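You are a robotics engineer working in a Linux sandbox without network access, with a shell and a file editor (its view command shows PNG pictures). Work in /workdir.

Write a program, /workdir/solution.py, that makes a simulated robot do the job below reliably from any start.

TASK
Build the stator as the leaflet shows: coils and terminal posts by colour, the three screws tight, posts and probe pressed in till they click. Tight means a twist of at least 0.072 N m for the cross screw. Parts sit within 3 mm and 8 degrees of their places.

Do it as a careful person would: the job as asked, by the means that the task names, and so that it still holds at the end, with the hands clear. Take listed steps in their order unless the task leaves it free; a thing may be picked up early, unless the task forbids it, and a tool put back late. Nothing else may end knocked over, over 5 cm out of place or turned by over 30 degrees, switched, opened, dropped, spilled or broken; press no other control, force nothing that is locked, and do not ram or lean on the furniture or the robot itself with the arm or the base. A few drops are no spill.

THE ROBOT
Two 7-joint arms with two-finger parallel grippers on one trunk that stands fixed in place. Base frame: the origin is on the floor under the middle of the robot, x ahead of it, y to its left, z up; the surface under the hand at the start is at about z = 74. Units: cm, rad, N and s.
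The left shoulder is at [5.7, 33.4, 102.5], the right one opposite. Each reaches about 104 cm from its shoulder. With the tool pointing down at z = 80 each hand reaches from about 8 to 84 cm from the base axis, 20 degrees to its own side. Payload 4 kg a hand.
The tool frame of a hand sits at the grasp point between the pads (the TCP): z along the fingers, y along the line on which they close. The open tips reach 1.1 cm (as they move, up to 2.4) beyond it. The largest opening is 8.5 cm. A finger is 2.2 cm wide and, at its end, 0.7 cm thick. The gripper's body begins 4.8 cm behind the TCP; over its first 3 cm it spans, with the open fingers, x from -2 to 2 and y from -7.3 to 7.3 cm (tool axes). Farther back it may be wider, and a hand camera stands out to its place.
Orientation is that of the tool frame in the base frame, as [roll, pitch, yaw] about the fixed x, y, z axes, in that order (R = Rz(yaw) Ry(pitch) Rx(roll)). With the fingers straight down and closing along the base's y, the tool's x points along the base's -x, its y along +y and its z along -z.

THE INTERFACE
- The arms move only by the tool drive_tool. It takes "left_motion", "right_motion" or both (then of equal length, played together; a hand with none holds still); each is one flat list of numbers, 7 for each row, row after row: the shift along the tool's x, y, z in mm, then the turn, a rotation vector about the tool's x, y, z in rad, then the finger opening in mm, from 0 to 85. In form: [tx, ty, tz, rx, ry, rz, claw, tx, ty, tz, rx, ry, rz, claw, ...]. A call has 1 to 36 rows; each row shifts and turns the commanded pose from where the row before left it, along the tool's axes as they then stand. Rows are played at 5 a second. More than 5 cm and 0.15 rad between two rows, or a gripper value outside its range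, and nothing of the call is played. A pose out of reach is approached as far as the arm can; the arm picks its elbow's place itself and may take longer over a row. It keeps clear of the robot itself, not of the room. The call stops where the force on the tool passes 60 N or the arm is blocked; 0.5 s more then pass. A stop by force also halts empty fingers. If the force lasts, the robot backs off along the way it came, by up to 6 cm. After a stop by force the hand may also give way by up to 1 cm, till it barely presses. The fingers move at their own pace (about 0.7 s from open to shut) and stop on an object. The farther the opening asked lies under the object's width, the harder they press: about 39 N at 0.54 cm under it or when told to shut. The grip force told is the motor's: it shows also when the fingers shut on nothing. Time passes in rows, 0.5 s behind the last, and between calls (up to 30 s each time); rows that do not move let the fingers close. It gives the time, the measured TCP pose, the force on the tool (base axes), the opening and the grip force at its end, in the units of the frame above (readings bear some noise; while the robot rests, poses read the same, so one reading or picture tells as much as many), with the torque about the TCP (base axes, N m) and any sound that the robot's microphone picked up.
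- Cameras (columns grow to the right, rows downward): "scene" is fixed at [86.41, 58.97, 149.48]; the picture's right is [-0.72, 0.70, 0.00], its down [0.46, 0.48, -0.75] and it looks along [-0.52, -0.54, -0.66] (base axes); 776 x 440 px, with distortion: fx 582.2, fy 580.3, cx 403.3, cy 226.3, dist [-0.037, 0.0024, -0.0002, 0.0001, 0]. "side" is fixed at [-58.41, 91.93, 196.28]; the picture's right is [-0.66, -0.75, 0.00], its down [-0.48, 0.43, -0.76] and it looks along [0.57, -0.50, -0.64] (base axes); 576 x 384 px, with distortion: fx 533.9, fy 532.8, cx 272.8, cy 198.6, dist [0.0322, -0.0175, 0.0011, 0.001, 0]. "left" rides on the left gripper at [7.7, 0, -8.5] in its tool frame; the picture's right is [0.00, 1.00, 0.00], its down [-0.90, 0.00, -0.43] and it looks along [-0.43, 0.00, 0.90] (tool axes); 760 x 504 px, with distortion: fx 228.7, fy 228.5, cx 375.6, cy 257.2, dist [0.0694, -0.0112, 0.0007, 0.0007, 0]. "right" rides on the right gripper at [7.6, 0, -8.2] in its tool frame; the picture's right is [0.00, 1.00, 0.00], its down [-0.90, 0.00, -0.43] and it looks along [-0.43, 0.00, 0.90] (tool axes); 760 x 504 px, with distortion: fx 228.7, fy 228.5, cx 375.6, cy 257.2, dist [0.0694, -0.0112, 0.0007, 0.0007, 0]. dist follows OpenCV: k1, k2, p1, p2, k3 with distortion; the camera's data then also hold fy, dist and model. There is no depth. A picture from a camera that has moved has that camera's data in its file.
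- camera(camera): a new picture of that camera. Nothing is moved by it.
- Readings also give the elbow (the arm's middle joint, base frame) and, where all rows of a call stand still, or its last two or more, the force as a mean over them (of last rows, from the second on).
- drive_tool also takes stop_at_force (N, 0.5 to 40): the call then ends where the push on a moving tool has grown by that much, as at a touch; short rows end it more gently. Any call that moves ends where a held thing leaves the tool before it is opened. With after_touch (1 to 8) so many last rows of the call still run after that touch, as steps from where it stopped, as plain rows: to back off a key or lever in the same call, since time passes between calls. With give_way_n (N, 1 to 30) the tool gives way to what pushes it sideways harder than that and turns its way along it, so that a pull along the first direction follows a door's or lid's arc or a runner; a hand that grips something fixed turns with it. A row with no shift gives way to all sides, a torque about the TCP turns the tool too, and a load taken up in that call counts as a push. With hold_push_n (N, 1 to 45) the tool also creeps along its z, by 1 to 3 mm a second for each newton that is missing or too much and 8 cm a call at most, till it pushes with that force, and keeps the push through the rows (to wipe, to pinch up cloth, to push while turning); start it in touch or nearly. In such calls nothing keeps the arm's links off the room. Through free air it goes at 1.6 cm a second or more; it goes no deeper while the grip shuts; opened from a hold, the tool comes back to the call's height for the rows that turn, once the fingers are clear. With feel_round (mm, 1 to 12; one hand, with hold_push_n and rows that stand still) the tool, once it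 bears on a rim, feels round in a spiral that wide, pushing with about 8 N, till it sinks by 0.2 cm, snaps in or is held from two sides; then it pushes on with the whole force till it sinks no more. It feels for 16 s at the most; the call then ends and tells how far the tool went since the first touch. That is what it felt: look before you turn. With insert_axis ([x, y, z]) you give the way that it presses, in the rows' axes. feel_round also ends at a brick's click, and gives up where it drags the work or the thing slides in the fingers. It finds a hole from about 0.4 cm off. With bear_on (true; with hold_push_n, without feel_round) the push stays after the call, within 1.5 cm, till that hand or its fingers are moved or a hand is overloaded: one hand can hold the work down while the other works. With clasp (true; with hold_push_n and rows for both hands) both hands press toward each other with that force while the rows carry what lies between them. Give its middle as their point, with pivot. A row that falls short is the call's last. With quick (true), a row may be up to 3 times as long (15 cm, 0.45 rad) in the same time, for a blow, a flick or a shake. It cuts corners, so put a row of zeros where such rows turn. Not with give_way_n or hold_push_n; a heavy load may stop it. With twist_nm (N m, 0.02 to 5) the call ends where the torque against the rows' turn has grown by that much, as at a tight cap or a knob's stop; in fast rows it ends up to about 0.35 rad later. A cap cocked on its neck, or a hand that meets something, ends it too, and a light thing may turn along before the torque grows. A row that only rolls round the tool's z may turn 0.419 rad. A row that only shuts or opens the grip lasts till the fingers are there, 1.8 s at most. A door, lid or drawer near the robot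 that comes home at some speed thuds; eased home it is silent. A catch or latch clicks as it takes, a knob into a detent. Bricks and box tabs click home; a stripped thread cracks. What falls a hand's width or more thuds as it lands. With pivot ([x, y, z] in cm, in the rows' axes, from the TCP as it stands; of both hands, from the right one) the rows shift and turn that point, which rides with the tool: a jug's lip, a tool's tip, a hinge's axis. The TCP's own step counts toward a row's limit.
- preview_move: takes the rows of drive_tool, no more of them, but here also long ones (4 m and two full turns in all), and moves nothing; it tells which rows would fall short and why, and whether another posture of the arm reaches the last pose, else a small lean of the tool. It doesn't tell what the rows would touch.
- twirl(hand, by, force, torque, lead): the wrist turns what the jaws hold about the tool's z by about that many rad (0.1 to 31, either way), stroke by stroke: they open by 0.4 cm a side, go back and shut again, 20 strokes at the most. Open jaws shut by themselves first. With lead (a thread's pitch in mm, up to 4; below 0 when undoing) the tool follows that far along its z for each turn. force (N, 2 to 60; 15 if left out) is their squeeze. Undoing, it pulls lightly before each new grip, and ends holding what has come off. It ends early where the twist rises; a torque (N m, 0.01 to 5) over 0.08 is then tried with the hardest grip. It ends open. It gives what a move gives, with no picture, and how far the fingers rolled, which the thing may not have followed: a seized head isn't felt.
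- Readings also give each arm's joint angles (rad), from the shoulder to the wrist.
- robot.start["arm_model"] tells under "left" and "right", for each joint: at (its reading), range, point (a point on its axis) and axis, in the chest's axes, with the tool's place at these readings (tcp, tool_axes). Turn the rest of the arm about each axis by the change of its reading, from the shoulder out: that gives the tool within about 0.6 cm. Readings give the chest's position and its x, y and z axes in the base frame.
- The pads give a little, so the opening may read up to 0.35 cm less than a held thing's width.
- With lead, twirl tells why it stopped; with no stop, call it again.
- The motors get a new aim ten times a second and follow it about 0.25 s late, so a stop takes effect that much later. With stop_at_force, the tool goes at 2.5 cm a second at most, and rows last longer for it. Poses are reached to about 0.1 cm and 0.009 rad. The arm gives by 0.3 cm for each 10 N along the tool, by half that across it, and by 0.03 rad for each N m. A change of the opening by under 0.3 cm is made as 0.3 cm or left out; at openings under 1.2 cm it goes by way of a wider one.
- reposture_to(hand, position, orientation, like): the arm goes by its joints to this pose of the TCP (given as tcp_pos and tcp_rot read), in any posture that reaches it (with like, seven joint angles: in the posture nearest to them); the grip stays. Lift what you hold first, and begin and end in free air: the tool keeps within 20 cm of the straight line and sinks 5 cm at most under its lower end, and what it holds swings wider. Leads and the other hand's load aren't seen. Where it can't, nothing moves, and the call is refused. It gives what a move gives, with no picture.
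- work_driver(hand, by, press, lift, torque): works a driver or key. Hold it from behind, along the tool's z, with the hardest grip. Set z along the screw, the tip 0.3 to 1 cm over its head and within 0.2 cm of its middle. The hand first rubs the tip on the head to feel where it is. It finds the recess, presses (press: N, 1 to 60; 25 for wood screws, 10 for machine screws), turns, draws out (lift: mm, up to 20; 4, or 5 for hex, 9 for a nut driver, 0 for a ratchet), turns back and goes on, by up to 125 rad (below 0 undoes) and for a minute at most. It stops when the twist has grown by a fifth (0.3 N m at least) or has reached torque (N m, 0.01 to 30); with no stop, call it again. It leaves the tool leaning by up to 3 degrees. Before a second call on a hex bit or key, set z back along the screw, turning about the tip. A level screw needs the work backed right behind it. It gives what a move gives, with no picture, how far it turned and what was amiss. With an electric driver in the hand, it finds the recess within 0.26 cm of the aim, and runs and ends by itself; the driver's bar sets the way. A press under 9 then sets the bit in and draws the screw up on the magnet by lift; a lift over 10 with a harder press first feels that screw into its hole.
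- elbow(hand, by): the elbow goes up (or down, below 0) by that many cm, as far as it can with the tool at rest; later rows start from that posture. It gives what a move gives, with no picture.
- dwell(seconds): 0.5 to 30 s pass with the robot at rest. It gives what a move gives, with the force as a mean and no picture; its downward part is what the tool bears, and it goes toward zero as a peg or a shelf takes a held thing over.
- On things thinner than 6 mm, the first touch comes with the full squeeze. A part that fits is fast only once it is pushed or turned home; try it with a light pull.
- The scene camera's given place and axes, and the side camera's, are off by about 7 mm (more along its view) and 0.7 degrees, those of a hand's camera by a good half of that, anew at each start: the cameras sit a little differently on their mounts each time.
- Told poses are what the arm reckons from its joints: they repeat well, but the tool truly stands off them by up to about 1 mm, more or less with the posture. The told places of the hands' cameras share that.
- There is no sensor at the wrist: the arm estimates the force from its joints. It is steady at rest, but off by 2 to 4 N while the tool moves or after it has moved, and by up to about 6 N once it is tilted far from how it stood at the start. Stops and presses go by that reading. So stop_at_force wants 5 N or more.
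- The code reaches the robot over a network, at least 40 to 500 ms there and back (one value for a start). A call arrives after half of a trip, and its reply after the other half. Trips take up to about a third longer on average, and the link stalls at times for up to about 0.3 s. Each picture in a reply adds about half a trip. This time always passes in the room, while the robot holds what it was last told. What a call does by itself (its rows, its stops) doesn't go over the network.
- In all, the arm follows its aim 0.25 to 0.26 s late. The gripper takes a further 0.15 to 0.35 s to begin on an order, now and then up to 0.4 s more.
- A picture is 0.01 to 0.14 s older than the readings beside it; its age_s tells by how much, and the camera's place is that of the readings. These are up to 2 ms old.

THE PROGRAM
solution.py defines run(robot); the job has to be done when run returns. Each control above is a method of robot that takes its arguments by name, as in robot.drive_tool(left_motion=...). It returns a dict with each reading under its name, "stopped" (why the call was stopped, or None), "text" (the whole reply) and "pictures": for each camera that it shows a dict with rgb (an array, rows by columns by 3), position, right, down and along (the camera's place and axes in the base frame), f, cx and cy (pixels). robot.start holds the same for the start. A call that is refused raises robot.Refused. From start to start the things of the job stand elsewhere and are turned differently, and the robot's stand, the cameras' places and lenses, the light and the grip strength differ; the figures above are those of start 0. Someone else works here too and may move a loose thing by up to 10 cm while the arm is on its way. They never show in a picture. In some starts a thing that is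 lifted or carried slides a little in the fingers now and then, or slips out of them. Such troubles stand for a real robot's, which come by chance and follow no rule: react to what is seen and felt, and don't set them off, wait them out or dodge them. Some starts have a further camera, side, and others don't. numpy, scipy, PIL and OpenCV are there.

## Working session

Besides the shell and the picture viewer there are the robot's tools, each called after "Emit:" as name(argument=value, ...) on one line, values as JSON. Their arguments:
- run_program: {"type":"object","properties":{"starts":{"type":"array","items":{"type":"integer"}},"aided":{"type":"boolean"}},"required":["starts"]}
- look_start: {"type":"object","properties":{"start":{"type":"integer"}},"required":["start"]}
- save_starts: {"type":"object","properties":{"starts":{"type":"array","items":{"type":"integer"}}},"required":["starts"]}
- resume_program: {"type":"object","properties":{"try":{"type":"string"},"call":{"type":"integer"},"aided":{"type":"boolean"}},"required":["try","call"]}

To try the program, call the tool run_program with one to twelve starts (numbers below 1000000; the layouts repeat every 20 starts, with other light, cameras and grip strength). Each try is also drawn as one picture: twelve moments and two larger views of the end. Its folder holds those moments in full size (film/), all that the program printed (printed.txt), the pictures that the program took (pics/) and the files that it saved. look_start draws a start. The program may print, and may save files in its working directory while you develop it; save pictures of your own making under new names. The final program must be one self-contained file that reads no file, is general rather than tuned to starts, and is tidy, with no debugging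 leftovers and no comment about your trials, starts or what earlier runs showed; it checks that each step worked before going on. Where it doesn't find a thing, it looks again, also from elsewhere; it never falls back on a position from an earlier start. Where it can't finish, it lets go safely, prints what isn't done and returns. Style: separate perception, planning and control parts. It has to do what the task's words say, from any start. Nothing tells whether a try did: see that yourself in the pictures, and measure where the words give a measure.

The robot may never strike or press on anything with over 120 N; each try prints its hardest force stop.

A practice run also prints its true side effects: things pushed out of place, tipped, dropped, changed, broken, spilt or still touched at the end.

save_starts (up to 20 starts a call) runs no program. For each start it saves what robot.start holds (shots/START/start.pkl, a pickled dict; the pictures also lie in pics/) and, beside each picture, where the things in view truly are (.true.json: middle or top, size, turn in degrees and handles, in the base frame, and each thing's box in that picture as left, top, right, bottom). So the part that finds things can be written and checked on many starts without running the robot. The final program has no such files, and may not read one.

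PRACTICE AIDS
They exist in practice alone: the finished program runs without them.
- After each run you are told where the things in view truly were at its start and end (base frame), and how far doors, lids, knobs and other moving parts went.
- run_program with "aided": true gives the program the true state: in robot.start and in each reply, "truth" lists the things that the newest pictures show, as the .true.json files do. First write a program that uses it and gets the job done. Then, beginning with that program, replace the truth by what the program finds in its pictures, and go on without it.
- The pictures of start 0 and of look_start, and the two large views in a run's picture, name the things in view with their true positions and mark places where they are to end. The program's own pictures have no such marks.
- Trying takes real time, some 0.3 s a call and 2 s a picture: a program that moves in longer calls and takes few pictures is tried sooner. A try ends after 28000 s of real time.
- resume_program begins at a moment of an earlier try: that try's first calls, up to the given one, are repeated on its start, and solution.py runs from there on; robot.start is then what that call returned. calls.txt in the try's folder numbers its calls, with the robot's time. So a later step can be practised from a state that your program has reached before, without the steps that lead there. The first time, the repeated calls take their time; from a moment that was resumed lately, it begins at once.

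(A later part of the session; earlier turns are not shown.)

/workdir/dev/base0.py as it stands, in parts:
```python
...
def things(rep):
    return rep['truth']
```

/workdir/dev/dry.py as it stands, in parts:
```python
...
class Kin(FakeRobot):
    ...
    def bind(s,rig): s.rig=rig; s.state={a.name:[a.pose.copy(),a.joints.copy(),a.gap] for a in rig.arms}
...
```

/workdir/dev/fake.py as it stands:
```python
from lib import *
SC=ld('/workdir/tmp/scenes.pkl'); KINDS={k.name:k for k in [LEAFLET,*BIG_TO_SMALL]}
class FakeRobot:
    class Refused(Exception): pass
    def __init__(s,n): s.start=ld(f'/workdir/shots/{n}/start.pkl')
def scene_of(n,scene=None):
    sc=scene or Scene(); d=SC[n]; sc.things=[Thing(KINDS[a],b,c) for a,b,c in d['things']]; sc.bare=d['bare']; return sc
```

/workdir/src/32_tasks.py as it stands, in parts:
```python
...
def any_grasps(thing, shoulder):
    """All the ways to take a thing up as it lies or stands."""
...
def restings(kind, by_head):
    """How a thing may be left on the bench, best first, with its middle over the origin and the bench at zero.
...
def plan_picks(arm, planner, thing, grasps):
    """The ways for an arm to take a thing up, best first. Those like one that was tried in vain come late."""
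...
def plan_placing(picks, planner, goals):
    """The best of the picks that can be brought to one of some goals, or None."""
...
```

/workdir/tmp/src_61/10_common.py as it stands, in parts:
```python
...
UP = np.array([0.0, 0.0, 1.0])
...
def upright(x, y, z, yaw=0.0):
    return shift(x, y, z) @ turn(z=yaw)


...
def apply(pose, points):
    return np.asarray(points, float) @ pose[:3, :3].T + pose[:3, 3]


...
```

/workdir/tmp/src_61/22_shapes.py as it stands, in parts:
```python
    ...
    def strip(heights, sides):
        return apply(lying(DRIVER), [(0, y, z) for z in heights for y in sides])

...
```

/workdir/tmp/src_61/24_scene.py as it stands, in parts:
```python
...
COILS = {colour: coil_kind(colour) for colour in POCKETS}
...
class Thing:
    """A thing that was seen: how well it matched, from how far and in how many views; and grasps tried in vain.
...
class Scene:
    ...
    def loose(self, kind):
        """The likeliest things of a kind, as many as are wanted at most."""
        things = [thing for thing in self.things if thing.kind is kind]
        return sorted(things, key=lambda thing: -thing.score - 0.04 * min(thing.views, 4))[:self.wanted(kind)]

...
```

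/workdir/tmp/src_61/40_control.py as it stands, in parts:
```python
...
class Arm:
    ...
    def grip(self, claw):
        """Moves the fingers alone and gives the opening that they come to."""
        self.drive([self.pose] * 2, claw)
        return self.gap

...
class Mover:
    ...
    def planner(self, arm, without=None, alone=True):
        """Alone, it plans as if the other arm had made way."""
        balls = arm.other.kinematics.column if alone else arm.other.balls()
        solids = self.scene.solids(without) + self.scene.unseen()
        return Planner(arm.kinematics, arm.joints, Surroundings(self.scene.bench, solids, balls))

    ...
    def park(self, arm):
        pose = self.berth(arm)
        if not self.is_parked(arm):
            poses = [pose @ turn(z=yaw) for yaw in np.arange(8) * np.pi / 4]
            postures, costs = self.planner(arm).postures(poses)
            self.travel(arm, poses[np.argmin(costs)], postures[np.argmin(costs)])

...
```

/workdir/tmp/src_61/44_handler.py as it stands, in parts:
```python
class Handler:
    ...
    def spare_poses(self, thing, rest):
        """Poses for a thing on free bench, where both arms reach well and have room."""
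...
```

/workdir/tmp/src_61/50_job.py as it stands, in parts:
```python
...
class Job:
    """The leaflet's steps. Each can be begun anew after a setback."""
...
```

Emit:
run_program(starts=[200,201,202,203,204,205,206,207,208,209,210,211], aided=true)

```text
start 200: the program ran to its end; ended at 1016 s after 455 calls; force stops 0; side effects: none; picture: runs/066_start200/film.png
truly, at the start (base frame, cm): stator housing middle [41.1, 1.2, 77.3], turned -26.0 degrees; red stator coil middle [33.6, 17.3, 77.1], turned 15.0 degrees; yellow stator coil middle [57.7, 25.6, 77.1], turned -81.0 degrees; blue stator coil middle [33.5, 44.4, 77.1], turned 132.0 degrees; red stator coil middle [48.4, 30.8, 77.1], turned 9.0 degrees; yellow stator coil middle [42.5, 20.5, 77.1], turned -7.0 degrees; blue stator coil middle [33.8, 27.3, 77.1], turned 22.0 degrees; connection ring middle [32.1, -24.6, 74.9], turned -97.0 degrees; cross screw middle [39.9, -12.3, 74.3], turned 153.0 degrees; cross screw middle [61.2, -3.8, 74.3], turned -24.0 degrees; cross screw middle [59.2, -7.5, 74.4], turned 104.0 degrees; red terminal post middle [53.0, -31.6, 76.1], turned -90.0 degrees; yellow terminal post middle [53.0, -35.2, 76.1], turned -90.0 degrees; blue terminal post middle [56.1, -16.5, 74.7], turned 87.0 degrees; temperature probe middle [57.9, -25.8, 74.7], turned 16.0 degrees; cross screwdriver middle [35.6, -41.2, 75.5], turned -16.0 degrees
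truly, at the end (base frame, cm): stator housing middle [41.1, 1.2, 77.3], turned -26.0 degrees; red stator coil middle [44.0, -0.2, 78.4], turned -25.0 degrees; yellow stator coil middle [38.4, -0.5, 78.4], turned -145.0 degrees; blue stator coil middle [41.4, -2.0, 78.4], turned -86.0 degrees; red stator coil middle [38.2, 2.7, 78.4], turned 154.0 degrees; yellow stator coil middle [43.7, 3.0, 78.4], turned 34.0 degrees; blue stator coil middle [40.9, 4.4, 78.4], turned 93.0 degrees; connection ring middle [32.1, -24.6, 74.9], turned -97.0 degrees; cross screw middle [39.9, -12.3, 74.3], turned 153.0 degrees; cross screw middle [61.2, -3.8, 74.3], turned -24.0 degrees; cross screw middle [59.2, -7.5, 74.4], turned 104.0 degrees; red terminal post middle [53.0, -31.6, 76.1], turned -90.0 degrees; yellow terminal post middle [53.0, -35.2, 76.1], turned -90.0 degrees; blue terminal post middle [56.1, -16.5, 74.7], turned 87.0 degrees; temperature probe middle [57.9, -25.8, 74.7], turned 16.0 degrees; cross screwdriver middle [35.6, -41.2, 75.5], turned -16.0 degrees
red coils: the red coil has got away
red coils: the red coil has got away
yellow coils: the yellow coil has got away
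yellow coils: the yellow coil has got away
yellow coils: the yellow coil has got away
Coils are in.

start 201: the program ran to its end; ended at 718 s after 324 calls; force stops 0; side effects: none; picture: runs/066_start201/film.png
truly, at the start (base frame, cm): stator housing middle [57.5, 10.5, 77.3], turned 82.0 degrees; red stator coil middle [37.7, 19.1, 77.1], turned 167.0 degrees; yellow stator coil middle [67.7, 33.3, 77.1], turned -82.0 degrees; blue stator coil middle [39.4, 36.8, 77.1], turned 17.0 degrees; red stator coil middle [65.8, 40.9, 77.1], turned 110.0 degrees; yellow stator coil middle [56.0, 25.1, 77.1], turned -18.0 degrees; blue stator coil middle [51.1, 31.7, 77.1], turned 61.0 degrees; connection ring middle [41.8, -8.2, 74.9], turned 16.0 degrees; cross screw middle [57.1, -10.6, 74.4], turned -111.0 degrees; cross screw middle [57.5, -17.2, 74.3], turned -54.0 degrees; cross screw middle [69.6, -24.9, 74.3], turned 50.0 degrees; red terminal post middle [63.0, -30.2, 76.1], turned -139.0 degrees; yellow terminal post middle [75.5, -25.0, 74.7], turned 152.0 degrees; blue terminal post middle [68.0, -31.6, 74.7], turned 118.0 degrees; temperature probe middle [55.2, -36.3, 74.7], turned 60.0 degrees; cross screwdriver middle [47.8, -27.3, 75.5], turned -1.0 degrees
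truly, at the end (base frame, cm): stator housing middle [57.5, 10.5, 77.3], turned 82.0 degrees; red stator coil middle [58.0, 13.7, 78.4], turned 82.0 degrees; yellow stator coil middle [60.0, 8.4, 78.4], turned -38.0 degrees; blue stator coil middle [60.5, 11.7, 78.4], turned 20.0 degrees; red stator coil middle [57.0, 7.3, 78.4], turned -98.0 degrees; yellow stator coil middle [54.9, 12.6, 78.4], turned 142.0 degrees; blue stator coil middle [54.4, 9.3, 78.4], turned -160.0 degrees; connection ring middle [41.8, -8.2, 74.9], turned 16.0 degrees; cross screw middle [57.1, -10.6, 74.4], turned -111.0 degrees; cross screw middle [57.5, -17.2, 74.3], turned -54.0 degrees; cross screw middle [69.6, -24.9, 74.3], turned 50.0 degrees; red terminal post middle [63.0, -30.2, 76.1], turned -139.0 degrees; yellow terminal post middle [75.5, -25.0, 74.7], turned 152.0 degrees; blue terminal post middle [68.0, -31.6, 74.7], turned 118.0 degrees; temperature probe middle [55.2, -36.3, 74.7], turned 60.0 degrees; cross screwdriver middle [47.8, -27.3, 75.5], turned -1.0 degrees
Coils are in.

start 202: the program ran to its end; ended at 599 s after 270 calls; force stops 0; side effects: none; picture: runs/066_start202/film.png
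truly, at the start (base frame, cm): stator housing middle [58.1, 13.2, 77.3], turned 52.0 degrees; red stator coil middle [34.9, 8.4, 77.1], turned 18.0 degrees; yellow stator coil middle [55.1, 31.2, 77.1], turned 124.0 degrees; blue stator coil middle [33.1, 26.6, 77.1], turned -19.0 degrees; red stator coil middle [50.7, 39.2, 77.1], turned -38.0 degrees; yellow stator coil middle [43.4, 26.2, 77.1], turned 154.0 degrees; blue stator coil middle [32.5, 37.1, 77.1], turned -10.0 degrees; connection ring middle [43.0, -15.0, 74.9], turned 8.0 degrees; cross screw middle [63.8, 0.3, 74.3], turned 172.0 degrees; cross screw middle [52.7, -0.6, 74.3], turned 13.0 degrees; cross screw middle [67.6, -11.4, 74.3], turned 71.0 degrees; red terminal post middle [68.8, -16.9, 74.7], turned -3.0 degrees; yellow terminal post middle [52.9, -14.7, 74.7], turned 159.0 degrees; blue terminal post middle [62.9, -16.7, 74.7], turned 149.0 degrees; temperature probe middle [69.3, -27.8, 74.7], turned -88.0 degrees; cross screwdriver middle [41.0, -30.3, 75.5], turned 19.0 degrees
truly, at the end (base frame, cm): stator housing middle [58.1, 13.2, 77.3], turned 52.0 degrees; red stator coil middle [60.0, 15.7, 78.4], turned 52.0 degrees; yellow stator coil middle [56.7, 16.2, 78.4], turned 112.0 degrees; blue stator coil middle [54.9, 13.7, 78.4], turned 172.0 degrees; red stator coil middle [56.1, 10.7, 78.4], turned -128.0 degrees; yellow stator coil middle [59.2, 10.2, 78.4], turned -68.0 degrees; blue stator coil middle [61.3, 12.8, 78.4], turned -7.0 degrees; connection ring middle [43.0, -15.0, 74.9], turned 8.0 degrees; cross screw middle [63.8, 0.3, 74.3], turned 172.0 degrees; cross screw middle [52.7, -0.6, 74.3], turned 13.0 degrees; cross screw middle [67.6, -11.4, 74.3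], turned 71.0 degrees; red terminal post middle [68.8, -16.9, 74.7], turned -3.0 degrees; yellow terminal post middle [52.9, -14.7, 74.7], turned 159.0 degrees; blue terminal post middle [62.9, -16.7, 74.7], turned 149.0 degrees; temperature probe middle [69.3, -27.8, 74.7], turned -88.0 degrees; cross screwdriver middle [41.0, -30.3, 75.5], turned 19.0 degrees
Coils are in.

start 203: the program ran to its end; ended at 672 s after 318 calls; force stops 0; side effects: none; picture: runs/066_start203/film.png
truly, at the start (base frame, cm): stator housing middle [42.0, -9.0, 77.3], turned -144.0 degrees; red stator coil middle [37.7, 6.1, 77.1], turned -89.0 degrees; yellow stator coil middle [51.1, 12.2, 77.1], turned 91.0 degrees; blue stator coil middle [39.3, 29.1, 77.1], turned 16.0 degrees; red stator coil middle [53.0, 37.7, 77.1], turned -47.0 degrees; yellow stator coil middle [61.9, -0.8, 77.1], turned 97.0 degrees; blue stator coil middle [39.4, 14.3, 77.1], turned -110.0 degrees; connection ring middle [39.8, -28.0, 74.9], turned 166.0 degrees; cross screw middle [61.6, -9.0, 74.3], turned 47.0 degrees; cross screw middle [66.2, -25.1, 74.3], turned 9.0 degrees; cross screw middle [70.3, -25.1, 74.4], turned -124.0 degrees; red terminal post middle [78.3, -25.3, 74.7], turned -142.0 degrees; yellow terminal post middle [60.7, -46.0, 74.7], turned -52.0 degrees; blue terminal post middle [71.1, -19.9, 74.7], turned -54.0 degrees; temperature probe middle [52.5, -56.9, 74.7], turned -120.0 degrees; cross screwdriver middle [43.1, -42.0, 75.5], turned 5.0 degrees
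truly, at the end (base frame, cm): stator housing middle [42.0, -9.0, 77.3], turned -144.0 degrees; red stator coil middle [39.4, -10.9, 78.4], turned -144.0 degrees; yellow stator coil middle [41.6, -5.8, 78.4], turned 98.0 degrees; blue stator coil middle [45.0, -10.3, 78.4], turned -24.0 degrees; red stator coil middle [44.6, -7.1, 78.4], turned 35.0 degrees; yellow stator coil middle [42.3, -12.3, 78.4], turned -83.0 degrees; blue stator coil middle [39.0, -7.6, 78.4], turned 156.0 degrees; connection ring middle [39.8, -28.0, 74.9], turned 166.0 degrees; cross screw middle [63.5, -17.7, 74.3], turned 167.0 degrees; cross screw middle [66.2, -25.1, 74.3], turned 9.0 degrees; cross screw middle [70.3, -25.1, 74.4], turned -124.0 degrees; red terminal post middle [78.3, -25.3, 74.7], turned -142.0 degrees; yellow terminal post middle [60.7, -46.0, 74.7], turned -52.0 degrees; blue terminal post middle [71.1, -19.9, 74.7], turned -54.0 degrees; temperature probe middle [52.5, -56.9, 74.7], turned -120.0 degrees; cross screwdriver middle [43.1, -42.0, 75.5], turned 5.0 degrees
Coils are in.

start 204: the program ran to its end; ended at 622 s after 285 calls; force stops 0; side effects: none; picture: runs/066_start204/film.png
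truly, at the start (base frame, cm): stator housing middle [34.0, 9.2, 77.3], turned 179.0 degrees; red stator coil middle [38.6, 28.3, 77.1], turned 100.0 degrees; yellow stator coil middle [52.5, 20.2, 77.1], turned 53.0 degrees; blue stator coil middle [34.3, 35.7, 77.1], turned 140.0 degrees; red stator coil middle [49.4, 34.7, 77.1], turned -53.0 degrees; yellow stator coil middle [50.7, 12.4, 77.1], turned -73.0 degrees; blue stator coil middle [27.9, 23.2, 77.1], turned 156.0 degrees; connection ring middle [31.3, -20.8, 74.9], turned 10.0 degrees; cross screw middle [45.9, 0.3, 74.3], turned 18.0 degrees; cross screw middle [48.8, 1.4, 74.3], turned -111.0 degrees; cross screw middle [53.1, -23.3, 74.3], turned -134.0 degrees; red terminal post middle [59.8, -24.3, 74.7], turned -73.0 degrees; yellow terminal post middle [41.5, -22.1, 74.7], turned -96.0 degrees; blue terminal post middle [59.2, -19.2, 74.7], turned -87.0 degrees; temperature probe middle [61.2, -34.0, 74.7], turned -58.0 degrees; cross screwdriver middle [32.7, -31.9, 75.5], turned -2.0 degrees
truly, at the end (base frame, cm): stator housing middle [34.0, 9.2, 77.3], turned 179.0 degrees; red stator coil middle [30.9, 9.3, 78.4], turned 179.0 degrees; yellow stator coil middle [35.7, 12.1, 78.4], turned 58.0 degrees; blue stator coil middle [32.5, 12.1, 78.4], turned 118.0 degrees; red stator coil middle [37.3, 9.2, 78.4], turned -1.0 degrees; yellow stator coil middle [32.4, 6.5, 78.4], turned -123.0 degrees; blue stator coil middle [35.6, 6.4, 78.4], turned -61.0 degrees; connection ring middle [31.3, -20.8, 74.9], turned 10.0 degrees; cross screw middle [45.9, 0.3, 74.3], turned 18.0 degrees; cross screw middle [48.8, 1.4, 74.3], turned -111.0 degrees; cross screw middle [53.1, -23.3, 74.3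], turned -134.0 degrees; red terminal post middle [59.8, -24.3, 74.7], turned -73.0 degrees; yellow terminal post middle [41.5, -22.1, 74.7], turned -96.0 degrees; blue terminal post middle [59.2, -19.2, 74.7], turned -87.0 degrees; temperature probe middle [61.2, -34.0, 74.7], turned -58.0 degrees; cross screwdriver middle [32.7, -31.9, 75.5], turned -2.0 degrees
Coils are in.

start 205: the program ran to its end; ended at 800 s after 326 calls; force stops 0; side effects: none; picture: runs/066_start205/film.png
truly, at the start (base frame, cm): stator housing middle [56.9, 2.3, 77.3], turned 29.0 degrees; red stator coil middle [57.0, 19.0, 77.1], turned -44.0 degrees; yellow stator coil middle [49.6, 25.1, 77.1], turned -163.0 degrees; blue stator coil middle [48.6, 48.9, 77.1], turned -6.0 degrees; red stator coil middle [55.1, 31.8, 77.1], turned -13.0 degrees; yellow stator coil middle [74.1, 16.4, 77.1], turned 114.0 degrees; blue stator coil middle [51.0, 38.3, 77.1], turned 108.0 degrees; connection ring middle [52.5, -18.8, 74.9], turned 10.0 degrees; cross screw middle [70.1, 3.5, 74.3], turned -8.0 degrees; cross screw middle [70.8, -5.4, 74.3], turned 178.0 degrees; cross screw middle [81.4, -17.2, 74.4], turned 174.0 degrees; red terminal post middle [82.5, -21.8, 74.7], turned 19.0 degrees; yellow terminal post middle [74.5, -26.4, 74.7], turned 104.0 degrees; blue terminal post middle [62.5, -17.6, 74.7], turned 35.0 degrees; temperature probe middle [83.0, -32.3, 74.7], turned -19.0 degrees; cross screwdriver middle [52.2, -34.7, 75.5], turned 1.0 degrees
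truly, at the end (base frame, cm): stator housing middle [56.9, 2.3, 77.3], turned 29.0 degrees; red stator coil middle [59.7, 3.9, 78.4], turned 31.0 degrees; yellow stator coil middle [56.8, -0.9, 78.4], turned -91.0 degrees; blue stator coil middle [54.1, 3.9, 78.4], turned 148.0 degrees; red stator coil middle [54.1, 0.8, 78.4], turned -151.0 degrees; yellow stator coil middle [57.0, 5.6, 78.4], turned 90.0 degrees; blue stator coil middle [59.6, 0.6, 78.4], turned -30.0 degrees; connection ring middle [52.5, -18.8, 74.9], turned 10.0 degrees; cross screw middle [70.1, 3.5, 74.3], turned -8.0 degrees; cross screw middle [70.8, -5.4, 74.3], turned 178.0 degrees; cross screw middle [81.4, -17.2, 74.4], turned 174.0 degrees; red terminal post middle [82.5, -21.8, 74.7], turned 19.0 degrees; yellow terminal post middle [74.5, -26.4, 74.7], turned 104.0 degrees; blue terminal post middle [62.5, -17.6, 74.7], turned 35.0 degrees; temperature probe middle [83.0, -32.3, 74.7], turned -19.0 degrees; cross screwdriver middle [52.2, -34.7, 75.5], turned 1.0 degrees
Coils are in.

start 206: the program ran to its end; ended at 860 s after 387 calls; force stops 0; side effects: none; picture: runs/066_start206/film.png
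truly, at the start (base frame, cm): stator housing middle [68.7, 7.7, 77.3], turned -114.0 degrees; red stator coil middle [45.2, 15.4, 77.1], turned -122.0 degrees; yellow stator coil middle [68.7, 31.9, 77.1], turned 3.0 degrees; blue stator coil middle [48.0, 27.1, 77.1], turned -102.0 degrees; red stator coil middle [59.5, 33.2, 77.1], turned 26.0 degrees; yellow stator coil middle [54.2, 23.7, 77.1], turned 89.0 degrees; blue stator coil middle [55.1, 17.6, 77.1], turned 171.0 degrees; connection ring middle [50.4, -12.8, 74.9], turned 39.0 degrees; cross screw middle [71.4, -6.9, 74.3], turned -52.0 degrees; cross screw middle [73.9, -10.0, 74.4], turned 29.0 degrees; cross screw middle [68.0, -19.4, 75.4], turned -90.0 degrees; red terminal post middle [76.5, -27.1, 74.7], turned -163.0 degrees; yellow terminal post middle [83.2, -35.9, 74.7], turned 13.0 degrees; blue terminal post middle [77.3, -13.9, 74.7], turned -3.0 degrees; temperature probe middle [76.9, -32.6, 74.7], turned 25.0 degrees; cross screwdriver middle [53.9, -33.2, 75.5], turned -30.0 degrees
truly, at the end (base frame, cm): stator housing middle [68.7, 7.7, 77.3], turned -114.0 degrees; red stator coil middle [67.5, 4.7, 78.4], turned -114.0 degrees; yellow stator coil middle [66.8, 10.3, 78.4], turned 126.0 degrees; blue stator coil middle [72.0, 8.0, 78.4], turned 6.0 degrees; red stator coil middle [70.1, 10.6, 78.4], turned 66.0 degrees; yellow stator coil middle [70.7, 5.0, 78.4], turned -54.0 degrees; blue stator coil middle [65.6, 7.4, 78.4], turned -174.0 degrees; connection ring middle [50.4, -12.8, 74.9], turned 39.0 degrees; cross screw middle [71.4, -6.9, 74.3], turned -52.0 degrees; cross screw middle [73.9, -10.0, 74.4], turned 29.0 degrees; cross screw middle [68.0, -19.4,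 75.4], turned -90.0 degrees; red terminal post middle [76.5, -27.1, 74.7], turned -163.0 degrees; yellow terminal post middle [83.2, -35.9, 74.7], turned 13.0 degrees; blue terminal post middle [77.3, -13.9, 74.7], turned -3.0 degrees; temperature probe middle [76.9, -32.6, 74.7], turned 25.0 degrees; cross screwdriver middle [53.9, -33.2, 75.5], turned -30.0 degrees
red coils: the red coil couldn't be picked up
Coils are in.

start 207: the program ran to its end; ended at 1973 s after 627 calls; force stops 0; side effects: st coil3 on the floor; picture: runs/066_start207/film.png
truly, at the start (base frame, cm): stator housing middle [52.0, 8.3, 77.3], turned -110.0 degrees; red stator coil middle [45.4, 24.1, 77.1], turned -95.0 degrees; yellow stator coil middle [54.5, 31.9, 77.1], turned -86.0 degrees; blue stator coil middle [34.2, 39.7, 77.1], turned -45.0 degrees; red stator coil middle [56.0, 38.6, 77.1], turned 12.0 degrees; yellow stator coil middle [58.2, 21.8, 77.1], turned 103.0 degrees; blue stator coil middle [38.6, 31.6, 77.1], turned 120.0 degrees; connection ring middle [42.6, -15.2, 74.9], turned 166.0 degrees; cross screw middle [60.3, -6.2, 74.3], turned -101.0 degrees; cross screw middle [53.0, -9.1, 74.3], turned 144.0 degrees; cross screw middle [61.9, -21.0, 74.3], turned 12.0 degrees; red terminal post middle [54.2, -26.3, 74.7], turned 165.0 degrees; yellow terminal post middle [73.3, -28.6, 74.7], turned -1.0 degrees; blue terminal post middle [67.6, -23.3, 74.7], turned 110.0 degrees; temperature probe middle [70.2, -34.1, 74.7], turned 89.0 degrees; cross screwdriver middle [47.6, -35.4, 75.5], turned -14.0 degrees
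truly, at the end (base frame, cm): stator housing middle [52.0, 8.3, 77.3], turned -110.0 degrees; red stator coil middle [53.3, 11.3, 78.4], turned 70.0 degrees; yellow stator coil middle [49.9, 10.7, 78.4], turned 130.0 degrees; blue stator coil middle [43.6, -40.7, 2.3], turned 92.0 degrees; red stator coil middle [51.0, 5.3, 78.4], turned -111.0 degrees; yellow stator coil middle [54.2, 5.8, 78.4], turned -50.0 degrees; blue stator coil middle [48.9, 7.8, 78.4], turned -170.0 degrees; connection ring middle [42.6, -15.2, 74.9], turned 166.0 degrees; cross screw middle [60.3, -6.2, 74.3], turned -101.0 degrees; cross screw middle [53.0, -9.1, 74.3], turned 144.0 degrees; cross screw middle [61.9, -21.0, 74.3], turned 12.0 degrees; red terminal post middle [54.2, -26.3, 74.7], turned 165.0 degrees; yellow terminal post middle [73.3, -28.6, 74.7], turned -1.0 degrees; blue terminal post middle [67.6, -23.3, 74.7], turned 110.0 degrees; temperature probe middle [70.2, -34.1, 74.7], turned 89.0 degrees; cross screwdriver middle [47.6, -35.4, 75.5], turned -14.0 degrees
blue coils: the blue coil couldn't be picked up
blue coils: no blue coil is to be had
Not done: blue coils

start 208: the program ran to its end; ended at 628 s after 268 calls; force stops 0; side effects: none; picture: runs/066_start208/film.png
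truly, at the start (base frame, cm): stator housing middle [42.6, 3.6, 77.3], turned 180.0 degrees; red stator coil middle [33.2, 16.4, 77.1], turned 84.0 degrees; yellow stator coil middle [41.6, 28.2, 77.1], turned 142.0 degrees; blue stator coil middle [28.3, 41.5, 77.1], turned -83.0 degrees; red stator coil middle [39.4, 35.1, 77.1], turned -66.0 degrees; yellow stator coil middle [42.0, 20.0, 77.1], turned 167.0 degrees; blue stator coil middle [32.1, 31.2, 77.1], turned 165.0 degrees; connection ring middle [35.3, -16.6, 74.9], turned 81.0 degrees; cross screw middle [60.7, -16.7, 74.3], turned -131.0 degrees; cross screw middle [53.8, -4.2, 74.3], turned -2.0 degrees; cross screw middle [44.9, -14.2, 74.3], turned -70.0 degrees; red terminal post middle [67.2, -27.5, 74.7], turned -93.0 degrees; yellow terminal post middle [48.5, -30.9, 74.7], turned -95.0 degrees; blue terminal post middle [58.9, -23.3, 74.7], turned 21.0 degrees; temperature probe middle [56.2, -44.9, 74.7], turned 16.0 degrees; cross screwdriver middle [35.3, -29.5, 75.5], turned 7.0 degrees
truly, at the end (base frame, cm): stator housing middle [42.6, 3.6, 77.3], turned 180.0 degrees; red stator coil middle [45.9, 3.5, 78.4], turned -1.0 degrees; yellow stator coil middle [44.3, 6.4, 78.4], turned 60.0 degrees; blue stator coil middle [44.2, 0.8, 78.4], turned -59.0 degrees; red stator coil middle [39.4, 3.6, 78.4], turned 180.0 degrees; yellow stator coil middle [41.0, 0.9, 78.4], turned -120.0 degrees; blue stator coil middle [41.0, 6.4, 78.4], turned 120.0 degrees; connection ring middle [35.3, -16.6, 74.9], turned 81.0 degrees; cross screw middle [60.7, -16.7, 74.3], turned -131.0 degrees; cross screw middle [53.8, -4.2, 74.3], turned -2.0 degrees; cross screw middle [44.9, -14.2, 74.3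], turned -70.0 degrees; red terminal post middle [67.2, -27.5, 74.7], turned -93.0 degrees; yellow terminal post middle [48.5, -30.9, 74.7], turned -95.0 degrees; blue terminal post middle [58.9, -23.3, 74.7], turned 21.0 degrees; temperature probe middle [56.2, -44.9, 74.7], turned 16.0 degrees; cross screwdriver middle [35.3, -29.5, 75.5], turned 7.0 degrees
Coils are in.

start 209: the program ran to its end; ended at 960 s after 421 calls; force stops 0; side effects: none; picture: runs/066_start209/film.png
truly, at the start (base frame, cm): stator housing middle [41.6, 5.4, 77.3], turned -152.0 degrees; red stator coil middle [28.9, 19.9, 77.1], turned -28.0 degrees; yellow stator coil middle [49.6, 26.5, 77.1], turned 104.0 degrees; blue stator coil middle [38.9, 37.9, 77.1], turned 179.0 degrees; red stator coil middle [57.5, 28.5, 77.1], turned -81.0 degrees; yellow stator coil middle [47.1, 19.3, 77.1], turned -147.0 degrees; blue stator coil middle [35.7, 31.0, 77.1], turned -33.0 degrees; connection ring middle [33.8, -13.1, 74.9], turned -83.0 degrees; cross screw middle [67.4, -10.3, 74.3], turned 26.0 degrees; cross screw middle [59.6, -6.6, 74.3], turned -75.0 degrees; cross screw middle [56.4, -18.2, 74.3], turned 37.0 degrees; red terminal post middle [66.5, -32.5, 74.7], turned 23.0 degrees; yellow terminal post middle [66.4, -14.6, 74.7], turned -123.0 degrees; blue terminal post middle [73.1, -10.8, 74.7], turned 127.0 degrees; temperature probe middle [39.8, -38.4, 74.7], turned -129.0 degrees; cross screwdriver middle [35.9, -28.6, 75.5], turned -21.0 degrees
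truly, at the end (base frame, cm): stator housing middle [41.6, 5.4, 77.3], turned -152.0 degrees; red stator coil middle [38.8, 3.8, 78.4], turned -152.0 degrees; yellow stator coil middle [41.4, 2.2, 78.4], turned -90.0 degrees; blue stator coil middle [44.3, 3.6, 78.4], turned -32.0 degrees; red stator coil middle [44.5, 6.9, 78.4], turned 28.0 degrees; yellow stator coil middle [41.7, 8.7, 78.4], turned 88.0 degrees; blue stator coil middle [38.8, 7.2, 78.4], turned 148.0 degrees; connection ring middle [38.5, -15.2, 74.9], turned -83.0 degrees; cross screw middle [67.4, -10.3, 74.3], turned 26.0 degrees; cross screw middle [59.6, -6.6, 74.3], turned -75.0 degrees; cross screw middle [56.4, -18.2, 74.3], turned 37.0 degrees; red terminal post middle [66.5, -32.5, 74.7], turned 23.0 degrees; yellow terminal post middle [66.4, -14.6, 74.7], turned -123.0 degrees; blue terminal post middle [73.1, -10.8, 74.7], turned 127.0 degrees; temperature probe middle [39.8, -38.4, 74.7], turned -129.0 degrees; cross screwdriver middle [35.9, -28.6, 75.5], turned -21.0 degrees
yellow coils: the yellow coil has got away
blue coils: the blue coil has got away
blue coils: the blue coil has got away
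Coils are in.

start 210: the program ran to its end; ended at 677 s after 275 calls; force stops 0; side effects: none; picture: runs/066_start210/film.png
truly, at the start (base frame, cm): stator housing middle [58.9, 3.5, 77.3], turned 177.0 degrees; red stator coil middle [40.7, 4.4, 77.1], turned -141.0 degrees; yellow stator coil middle [38.1, 13.5, 77.1], turned 158.0 degrees; blue stator coil middle [31.0, 31.4, 77.1], turned -121.0 degrees; red stator coil middle [56.2, 36.0, 77.1], turned -146.0 degrees; yellow stator coil middle [43.8, 11.8, 77.1], turned -166.0 degrees; blue stator coil middle [38.8, 23.1, 77.1], turned 133.0 degrees; connection ring middle [41.6, -8.3, 74.9], turned -102.0 degrees; cross screw middle [56.0, -9.2, 74.4], turned 133.0 degrees; cross screw middle [45.6, -18.5, 74.3], turned -129.0 degrees; cross screw middle [61.4, -9.9, 74.3], turned -46.0 degrees; red terminal post middle [68.7, -25.6, 74.7], turned -89.0 degrees; yellow terminal post middle [72.0, -31.7, 74.7], turned -145.0 degrees; blue terminal post middle [51.8, -29.9, 74.7], turned -1.0 degrees; temperature probe middle [66.9, -45.7, 74.7], turned 48.0 degrees; cross screwdriver middle [45.1, -36.8, 75.5], turned -14.0 degrees
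truly, at the end (base frame, cm): stator housing middle [58.9, 3.5, 77.3], turned 177.0 degrees; red stator coil middle [55.8, 3.7, 78.4], turned 178.0 degrees; yellow stator coil middle [60.6, 6.2, 78.4], turned 58.0 degrees; blue stator coil middle [60.5, 0.6, 78.4], turned -63.0 degrees; red stator coil middle [62.1, 3.5, 78.4], turned -3.0 degrees; yellow stator coil middle [57.2, 0.7, 78.4], turned -123.0 degrees; blue stator coil middle [57.5, 6.4, 78.4], turned 117.0 degrees; connection ring middle [41.6, -8.3, 74.9], turned -102.0 degrees; cross screw middle [56.0, -9.2, 74.4], turned 133.0 degrees; cross screw middle [45.6, -18.5, 74.3], turned -129.0 degrees; cross screw middle [61.4, -9.9, 74.3], turned -46.0 degrees; red terminal post middle [68.7, -25.6, 74.7], turned -89.0 degrees; yellow terminal post middle [72.0, -31.7, 74.7], turned -145.0 degrees; blue terminal post middle [51.8, -29.9, 74.7], turned -1.0 degrees; temperature probe middle [66.9, -45.7, 74.7], turned 48.0 degrees; cross screwdriver middle [45.1, -36.8, 75.5], turned -14.0 degrees
Coils are in.

start 211: the program ran to its end; ended at 699 s after 291 calls; force stops 0; side effects: none; picture: runs/066_start211/film.png
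truly, at the start (base frame, cm): stator housing middle [37.1, -8.2, 77.3], turned 13.0 degrees; red stator coil middle [28.7, 8.0, 77.1], turned -60.0 degrees; yellow stator coil middle [47.1, 17.6, 77.1], turned -27.0 degrees; blue stator coil middle [30.9, 27.7, 77.1], turned -159.0 degrees; red stator coil middle [53.4, 24.1, 77.1], turned -99.0 degrees; yellow stator coil middle [46.4, 7.5, 77.1], turned -33.0 degrees; blue stator coil middle [39.9, 5.3, 77.1], turned 149.0 degrees; connection ring middle [36.2, -29.6, 74.9], turned 28.0 degrees; cross screw middle [58.2, -25.9, 74.3], turned -94.0 degrees; cross screw middle [53.0, -25.8, 75.4], turned -90.0 degrees; cross screw middle [47.2, -38.7, 74.3], turned 39.0 degrees; red terminal post middle [64.6, -34.0, 74.7], turned 84.0 degrees; yellow terminal post middle [59.1, -40.4, 74.7], turned 24.0 degrees; blue terminal post middle [58.7, -35.9, 74.7], turned 34.0 degrees; temperature probe middle [54.1, -51.9, 74.7], turned -98.0 degrees; leaflet middle [72.2, -7.2, 87.3], turned -89.0 degrees
truly, at the end (base frame, cm): stator housing middle [37.1, -8.2, 77.3], turned 13.0 degrees; red stator coil middle [40.3, -7.5, 78.4], turned 12.0 degrees; yellow stator coil middle [36.3, -11.3, 78.4], turned -106.0 degrees; blue stator coil middle [39.4, -10.5, 78.4], turned -47.0 degrees; red stator coil middle [34.0, -9.0, 78.4], turned -167.0 degrees; yellow stator coil middle [38.0, -5.2, 78.4], turned 73.0 degrees; blue stator coil middle [34.8, -5.9, 78.4], turned 133.0 degrees; connection ring middle [36.2, -29.6, 74.9], turned 28.0 degrees; cross screw middle [58.2, -25.9, 74.3], turned -94.0 degrees; cross screw middle [53.0, -25.8, 75.4], turned -90.0 degrees; cross screw middle [47.2, -38.7, 74.3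], turned 39.0 degrees; red terminal post middle [64.6, -34.0, 74.7], turned 84.0 degrees; yellow terminal post middle [59.1, -40.4, 74.7], turned 24.0 degrees; blue terminal post middle [58.7, -35.9, 74.7], turned 34.0 degrees; temperature probe middle [54.1, -51.9, 74.7], turned -98.0 degrees; cross screwdriver middle [38.8, -45.2, 75.5], turned 9.0 degrees
Coils are in.
```

```bash
cd /workdir; python - <<'E'
import glob,re
rows=[]
for d in sorted(glob.glob('runs/066_start*')):
    L=[l for l in open(d+'/log.txt') if 'force on the tool changed' not in l]
    for i,l in enumerate(L):
        if 'TAKE toppled' in l:
            g=next(x for x in L[i:] if 'gripped' in x); j=L.index(g,i)
            nxt=L[j+1].split('] ',1)[1].strip()[:38]
            print(d[-3:],l.split('toppled ')[1].strip().replace('lean to pin','pin'),'|',' '.join(g.split('gripped ')[1].split()[:3]),'|',nxt)
E
```

```text
200 xup 0.51 end False slope 0.02 pin 0.41 | True -0.02 2.75 | LOST in reposture_to red coil [55.37  
200 xup 0.49 end False slope 0.01 pin 0.41 | True -0.09 2.75 | put down 0.02 [52.05 -5.06 77.04]
200 xup 0.47 end True slope 0.03 pin -0.02 | True 0.1 6.21 | put down 0.5 [58.    3.01 75.95]
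200 xup 0.48 end False slope 0.0 pin 0.0 | True -0.05 2.75 | put down 0.34 [47.98 13.07 75.79]
200 xup 0.48 end False slope 0.0 pin 0.42 | True -0.1 2.75 | put down 0.0 [51.96 -2.97 77.02]
200 xup -1.0 end False slope 0.03 pin 0.44 | True 0.08 4.13 | LOST in reposture_to yellow coil [57.8
200 xup -1.0 end False slope 0.05 pin 0.22 | True 0.16 3.92 | put down 0.3 [32.02 19.   77.32]
200 xup 1.0 end False slope 0.03 pin 0.19 | True 0.12 4.08 | LOST in reposture_to yellow coil [42.5
200 xup 0.5 end False slope 0.04 pin 0.43 | True 0.07 2.75 | put down 0.26 [27.99 15.01 77.28]
200 xup 1.0 end False slope 0.02 pin 0.7 | True -0.25 4.13 | put down -0.06 [28.04 18.97 76.95]
201 xup 0.49 end False slope 0.01 pin -0.02 | True 0.14 2.76 | put down 0.51 [52.07 -7.02 75.94]
201 xup 0.5 end False slope 0.02 pin 0.42 | True 0.02 2.81 | reposture_to REFUSED it found no way t
201 xup 1.0 end True slope 0.1 pin -0.06 | True 0.32 6.12 | put down 0.61 [42.01 12.9  76.03]
201 xup 0.5 end False slope 0.02 pin 0.42 | True -0.07 2.76 | put down -0.03 [52.04 -1.   76.96]
201 xup 0.49 end False slope 0.02 pin 0.4 | True 0.0 2.76 | put down 0.39 [42.05 13.   77.38]
202 xup 0.5 end False slope 0.0 pin 0.43 | True -0.03 2.79 | put down 0.07 [39.97  3.05 77.1 ]
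202 xup 1.0 end False slope 0.01 pin 0.17 | True 0.0 4.08 | put down 0.72 [37.99  4.93 77.74]
202 xup -1.0 end False slope 0.02 pin 0.26 | True 0.13 4.12 | put down 0.02 [36.    7.01 77.05]
203 xup 1.0 end False slope 0.02 pin -0.06 | True 0.15 4.09 | put down 0.44 [49.96  3.02 75.93]
203 xup 1.0 end False slope 0.04 pin 0.17 | True -0.13 4.09 | put down 0.83 [40.03 13.06 77.87]
203 xup -1.0 end False slope 0.05 pin 0.24 | True 0.17 4.12 | put down 0.06 [46.09  8.99 77.1 ]
203 xup 0.49 end False slope 0.0 pin 0.23 | True 0.11 2.77 | reposture_to REFUSED it found no way t
203 xup 0.49 end False slope 0.0 pin 0.23 | True 0.07 2.77 | put down 0.19 [48.    9.06 77.23]
204 xup 0.49 end False slope 0.01 pin -0.2 | True 0.12 2.77 | put down 0.45 [35.97 -5.03 75.91]
204 xup 0.5 end False slope 0.02 pin 0.0 | True 0.04 2.77 | put down 0.41 [ 40.05 -10.98  75.86]
204 xup 0.51 end False slope 0.03 pin 0.42 | True -0.08 2.77 | put down 0.13 [29.99 -8.97 77.15]
204 xup -1.0 end False slope 0.01 pin 0.41 | True -0.03 4.12 | put down -0.14 [39.97 -9.   76.88]
205 xup 0.5 end False slope 0.01 pin 0.25 | True -0.04 2.76 | reposture_to REFUSED it found no way t
205 xup 1.0 end False slope 0.01 pin -0.04 | True -0.1 4.07 | put down 0.4 [48.09 13.03 75.86]
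205 xup 1.0 end False slope 0.01 pin 0.0 | True -0.13 4.07 | put down 0.28 [44.03 -3.03 75.75]
205 xup 1.0 end False slope 0.0 pin 0.26 | True -0.11 4.07 | put down 0.32 [50.03 12.97 77.35]
205 xup -1.0 end False slope 0.04 pin 0.26 | True 0.03 4.12 | put down 0.07 [50.01 21.03 77.1 ]
206 xup -1.0 end True slope 0.01 pin 0.01 | True 0.02 6.19 | put down 0.41 [53.99  1.03 75.71]
206 xup -1.0 end False slope 0.06 pin 0.0 | True 0.2 4.12 | put down 0.25 [60.03 -5.04 75.54]
206 xup -1.0 end False slope 0.01 pin -0.0 | True -0.06 4.12 | put down 0.39 [53.99  0.97 75.68]
206 xup -1.0 end False slope 0.07 pin 0.0 | True 0.07 4.12 | put down 0.33 [46.07  0.99 75.62]
206 xup -1.0 end False slope 0.01 pin -0.0 | True -0.09 4.12 | put down 0.38 [50.07 10.98 75.67]
206 xup -1.0 end False slope 0.07 pin 0.0 | True 0.07 4.12 | put down 0.34 [48.05 -1.02 75.63]
206 xup -1.0 end False slope 0.07 pin 0.42 | True 0.19 4.16 | put down 0.19 [55.96 -0.92 77.22]
206 xup 0.51 end False slope 0.02 pin 0.41 | True -0.13 2.75 | put down 0.08 [49.96  7.09 77.1 ]
206 xup 0.49 end False slope 0.01 pin 0.22 | True -0.04 2.75 | put down 0.3 [48.    4.96 77.31]
208 xup -1.0 end False slope 0.01 pin 0.58 | True -0.09 4.11 | put down 0.1 [42.07 -9.01 77.12]
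208 xup -1.0 end False slope 0.02 pin 0.28 | True 0.09 4.11 | put down 0.05 [40.09 21.06 77.07]
208 xup 0.49 end False slope 0.01 pin 0.4 | True -0.09 2.77 | put down 0.04 [38.09 18.99 77.07]
209 xup 0.49 end False slope 0.0 pin -0.03 | True 0.01 2.77 | put down 0.44 [46.   -9.01 75.89]
209 xup 0.5 end False slope 0.02 pin 0.42 | True -0.07 2.77 | put down 0.12 [52.01 -2.98 77.12]
209 xup -1.0 end False slope 0.03 pin 0.39 | True 0.06 4.1 | put down 0.14 [30.03 19.   77.14]
209 xup 0.5 end False slope 0.0 pin 0.4 | True -0.1 2.77 | reposture_to REFUSED it found no way t
209 xup 0.49 end False slope 0.01 pin 0.01 | True 0.04 2.77 | put down 0.43 [31.95 17.   75.87]
209 xup 0.51 end False slope 0.03 pin 0.26 | True -0.03 2.77 | reposture_to REFUSED it found no way t
209 xup 0.49 end False slope 0.01 pin 0.25 | True -0.03 2.77 | put down 0.13 [34.01 20.99 77.13]
210 xup 0.51 end False slope 0.02 pin 0.4 | True 0.03 2.79 | put down 0.1 [ 40.05 -19.05  77.12]
210 xup 0.5 end False slope 0.0 pin 0.41 | True -0.06 2.79 | put down 0.08 [37.98  0.95 77.09]
210 xup 0.5 end False slope 0.01 pin 0.27 | True -0.04 2.76 | put down 0.03 [42.05  6.95 77.04]
211 xup -1.0 end False slope 0.05 pin -0.03 | True 0.15 4.12 | put down 0.37 [52.06 -5.05 75.66]
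211 xup -1.0 end False slope 0.08 pin 0.26 | True 0.23 4.12 | put down 0.04 [52.03 10.97 77.07]
211 xup -1.0 end False slope 0.03 pin 0.43 | True 0.07 4.12 | put down 0.16 [35.95 11.04 77.18]
211 xup 0.5 end False slope 0.01 pin 0.28 | True 0.02 2.75 | put down 0.2 [44.01  6.98 77.22]
```

```bash
cd /workdir && grep -v "force on the tool changed" runs/066_start207/log.txt | grep -n "blue\|put down\|gripped\|TAKE\|drag" | cut -c1-200 | head -70
```

```text
6:[59 t=167 v15] gripped True 0.01 2.81 [-0.3  1.2  0.3]
10:[73 t=195 v17] gripped True 0.03 2.81 [-1.1 -0.1  2.7]
13:[82 t=218 v19] pick blue coil left [34.28 39.58 77.  ] 0.93 [0.27 0.02 2.77 0.  ] 0
14:[85 t=227 v19] gripped True -0.02 2.75 [0.1 0.1 2.6]
16:[88 t=231 v19] TEST DROP blue
17:[90 t=232 v20] searched blue coil [40. 42. 74.] [(array([38.65, 31.45, 77.01]), np.float64(0.98))]
18:[92 t=238 v21] searched blue coil [40. 28. 74.] [(array([38.65, 31.45, 77.01]), np.float64(0.98))]
19:[94 t=245 v22] searched blue coil [26. 42. 74.] [(array([38.65, 31.45, 77.01]), np.float64(0.98))]
20:[96 t=257 v23] searched blue coil [54. 42. 74.] [(array([38.65, 31.45, 77.01]), np.float64(0.98))]
21:[98 t=261 v24] searched blue coil [40. 56. 74.] [(array([38.65, 31.45, 77.01]), np.float64(0.98))]
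22:[100 t=271 v25] searched blue coil [26. 28. 74.] [(array([38.65, 31.45, 77.01]), np.float64(0.98))]
23:[102 t=280 v26] searched blue coil [54. 28. 74.] [(array([38.65, 31.45, 77.01]), np.float64(0.98))]
24:[104 t=288 v27] searched blue coil [26. 56. 74.] [(array([38.65, 31.45, 77.01]), np.float64(0.98))]
26:[112 t=310 v28] gripped True -0.04 2.75 [-0.5 -0.9  1.4]
35:[135 t=357 v31] gripped True -0.02 2.75 [-0.2  0.5  2.2]
45:[155 t=397 v34] gripped True 0.03 2.81 [-0.4  0.2  1.1]
54:[177 t=434 v37] gripped True -0.02 2.81 [-1.   0.9  0.4]
62:[190 t=460 v39] CHECKPOINT next: blue coils
63:[193 t=465 v40] pick blue coil left [38.61 31.47 77.01] 0.87 [0.04 0.   2.77 0.  ] 0
64:[196 t=474 v40] gripped True -0.02 2.75 [-1.3  0.8  1.9]
65:[201 t=484 v41] in hand blue coil 0.79 [0.12 0.06 0.02] [-0.42 -0.21 -0.2 ]
66:[201 t=484 v41]    truth blue stator coil [-0.03 -0.05  0.09] tilt 1
71:[208 t=493 v42]    truth blue stator coil [ 0.07  0.08 -0.01] tilt 0
72:[210 t=496 v43] searched blue coil [54. 56. 74.] []
73:[212 t=503 v44] searched blue coil [40. 14. 74.] []
74:[214 t=509 v45] searched blue coil [26. 14. 74.] []
75:[216 t=522 v46] searched blue coil [68. 42. 74.] []
76:[218 t=527 v47] searched blue coil [54. 14. 74.] []
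77:[220 t=534 v48] searched blue coil [68. 28. 74.] []
78:[222 t=545 v49] searched blue coil [68. 56. 74.] []
79:[224 t=550 v50] searched blue coil [68. 14. 74.] []
80:[226 t=559 v51] searched blue coil [40.  0. 74.] []
81:[228 t=569 v52] searched blue coil [26.  0. 74.] []
82:[230 t=573 v53] searched blue coil [54.  0. 74.] []
83:[232 t=580 v54] searched blue coil [82. 42. 74.] []
84:[234 t=590 v55] searched blue coil [82. 56. 74.] []
85:[236 t=595 v56] searched blue coil [40. 42. 74.] []
86:[239 t=602 v57] searched blue coil [68.  0. 74.] []
87:[241 t=610 v58] searched blue coil [ 40. -14.  74.] []
88:[243 t=625 v59] searched blue coil [ 26. -14.  74.] []
89:[245 t=636 v60] searched blue coil [ 54. -14.  74.] []
90:[248 t=643 v61] searched blue coil [40. 28. 74.] []
91:[250 t=646 v62] searched blue coil [26. 42. 74.] []
92:[252 t=655 v63] searched blue coil [54. 42. 74.] []
93:[254 t=662 v64] searched blue coil [ 68. -14.  74.] []
94:[256 t=670 v65] searched blue coil [40. 56. 74.] []
95:[258 t=683 v66] searched blue coil [26. 28. 74.] []
96:[260 t=698 v67] searched blue coil [54. 28. 74.] []
97:[262 t=702 v68] searched blue coil [26. 56. 74.] []
98:[265 t=707 v69] searched blue coil [ 40. -28.  74.] []
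99:[268 t=715 v70] searched blue coil [54. 56. 74.] []
100:[271 t=721 v71] searched blue coil [ 82. -14.  74.] []
101:[273 t=732 v72] searched blue coil [ 26. -28.  74.] []
102:[275 t=747 v73] searched blue coil [ 54. -28.  74.] []
103:[277 t=751 v74] searched blue coil [40. 14. 74.] []
104:[279 t=761 v75] searched blue coil [ 68. -28.  74.] []
105:[281 t=768 v76] searched blue coil [26. 14. 74.] []
106:[284 t=779 v77] searched blue coil [68. 42. 74.] []
107:[286 t=788 v78] searched blue coil [54. 14. 74.] []
108:[288 t=799 v79] searched blue coil [68. 28. 74.] []
109:[290 t=802 v80] searched blue coil [68. 56. 74.] []
110:[293 t=810 v81] searched blue coil [ 82. -28.  74.] []
111:[295 t=824 v82] searched blue coil [ 40. -42.  74.] []
112:[297 t=829 v83] searched blue coil [ 26. -42.  74.] []
113:[299 t=838 v84] searched blue coil [ 54. -42.  74.] [(array([ 42.92, -21.67,  77.  ]), np.float64(0.56))]
114:[302 t=850 v85] NOT THERE blue coil [ 42.92 -21.67  77.  ]
115:[304 t=856 v86] searched blue coil [ 68. -42.  74.] []
116:[306 t=864 v87] searched blue coil [ 40. -56.  74.] []
117:[308 t=873 v88] searched blue coil [ 54. -56.  74.] []
118:[310 t=883 v89] searched blue coil [ 68. -56.  74.] []
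```

```bash
cd /workdir; cat > dev/t111.py <<'E'
"""On the best spare spot: for which pin direction can a toppled coil be stood up, with the 12 best picks or with all?"""
from dry import *
from multiprocessing import Pool
def one(n):
    out=[]
    r=Kin(n); job=Job(r); r.bind(job.rig); scene_of(n,job.scene); sc=job.scene; h=job.handler
    for a in job.rig.arms: a.grip(2.0); job.mover.park(a)
    kind=COILS['red']; first=sc.loose(kind)[0]; sc.things.remove(first)
    for g in (0,1):
        rest=restings(kind,False)[1+g]
        spot=apply(h.spare_poses(first,rest)[0],kind.middle)*[1,1,0]+74*UP; row=[]
        for yaw in np.arange(6)*np.pi/3:
            t=Thing(kind,upright(*spot,yaw)@rest); sc.things.append(t)
            goals=h.spare_poses(t,restings(kind,False)[0]); res=[]
            P=[(arm,plan_picks(arm,job.mover.planner(arm,t),t,any_grasps(t,arm.kinematics.shoulder))) for arm in job.rig.arms]
            a=any(plan_placing(p[:12],job.mover.planner(arm,t),goals) for arm,p in P)
            b=a or any(plan_placing(p[12:],job.mover.planner(arm,t),goals) for arm,p in P)
            row.append('A' if a else 'b' if b else '-'); sc.things.remove(t)
        out.append(f"{n} g{g} {spot[:2]} {' '.join(row)}")
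    return out
if __name__=='__main__':
    print('pin heading 0 60 120 180 240 300:',restings(COILS['red'],False)[1][:3,2])
    for l in sum(Pool(2).map(one,[1,2,3,4,5,6,9,10]),[]): print(l)
E
cd dev && time OMP_NUM_THREADS=1 python t111.py
```

```text
pin heading 0 60 120 180 240 300: [1. 0. 0.]
1 g0 [52. -3.] A b A A A A
1 g1 [52. -3.] A b A A A A
2 g0 [46.  3.] A - A A A A
2 g1 [46.  3.] A - A A A A
3 g0 [46.  7.] A A - A A A
3 g1 [46.  7.] A A - A A A
4 g0 [38. -7.] A A A A A A
4 g1 [38. -7.] A A A A A A
5 g0 [48. -7.] - b A A A A
5 g1 [48. -7.] - b A A A A
6 g0 [50.  3.] A A b A A A
6 g1 [50.  3.] A A b A A A
9 g0 [44. -9.] A A - A A A
9 g1 [44. -9.] A A - A A A
10 g0 [44.  3.] - A b A A A
10 g1 [44.  3.] - A b A A A
real	0m38.812s
user	1m14.481s
sys	0m0.221s
```

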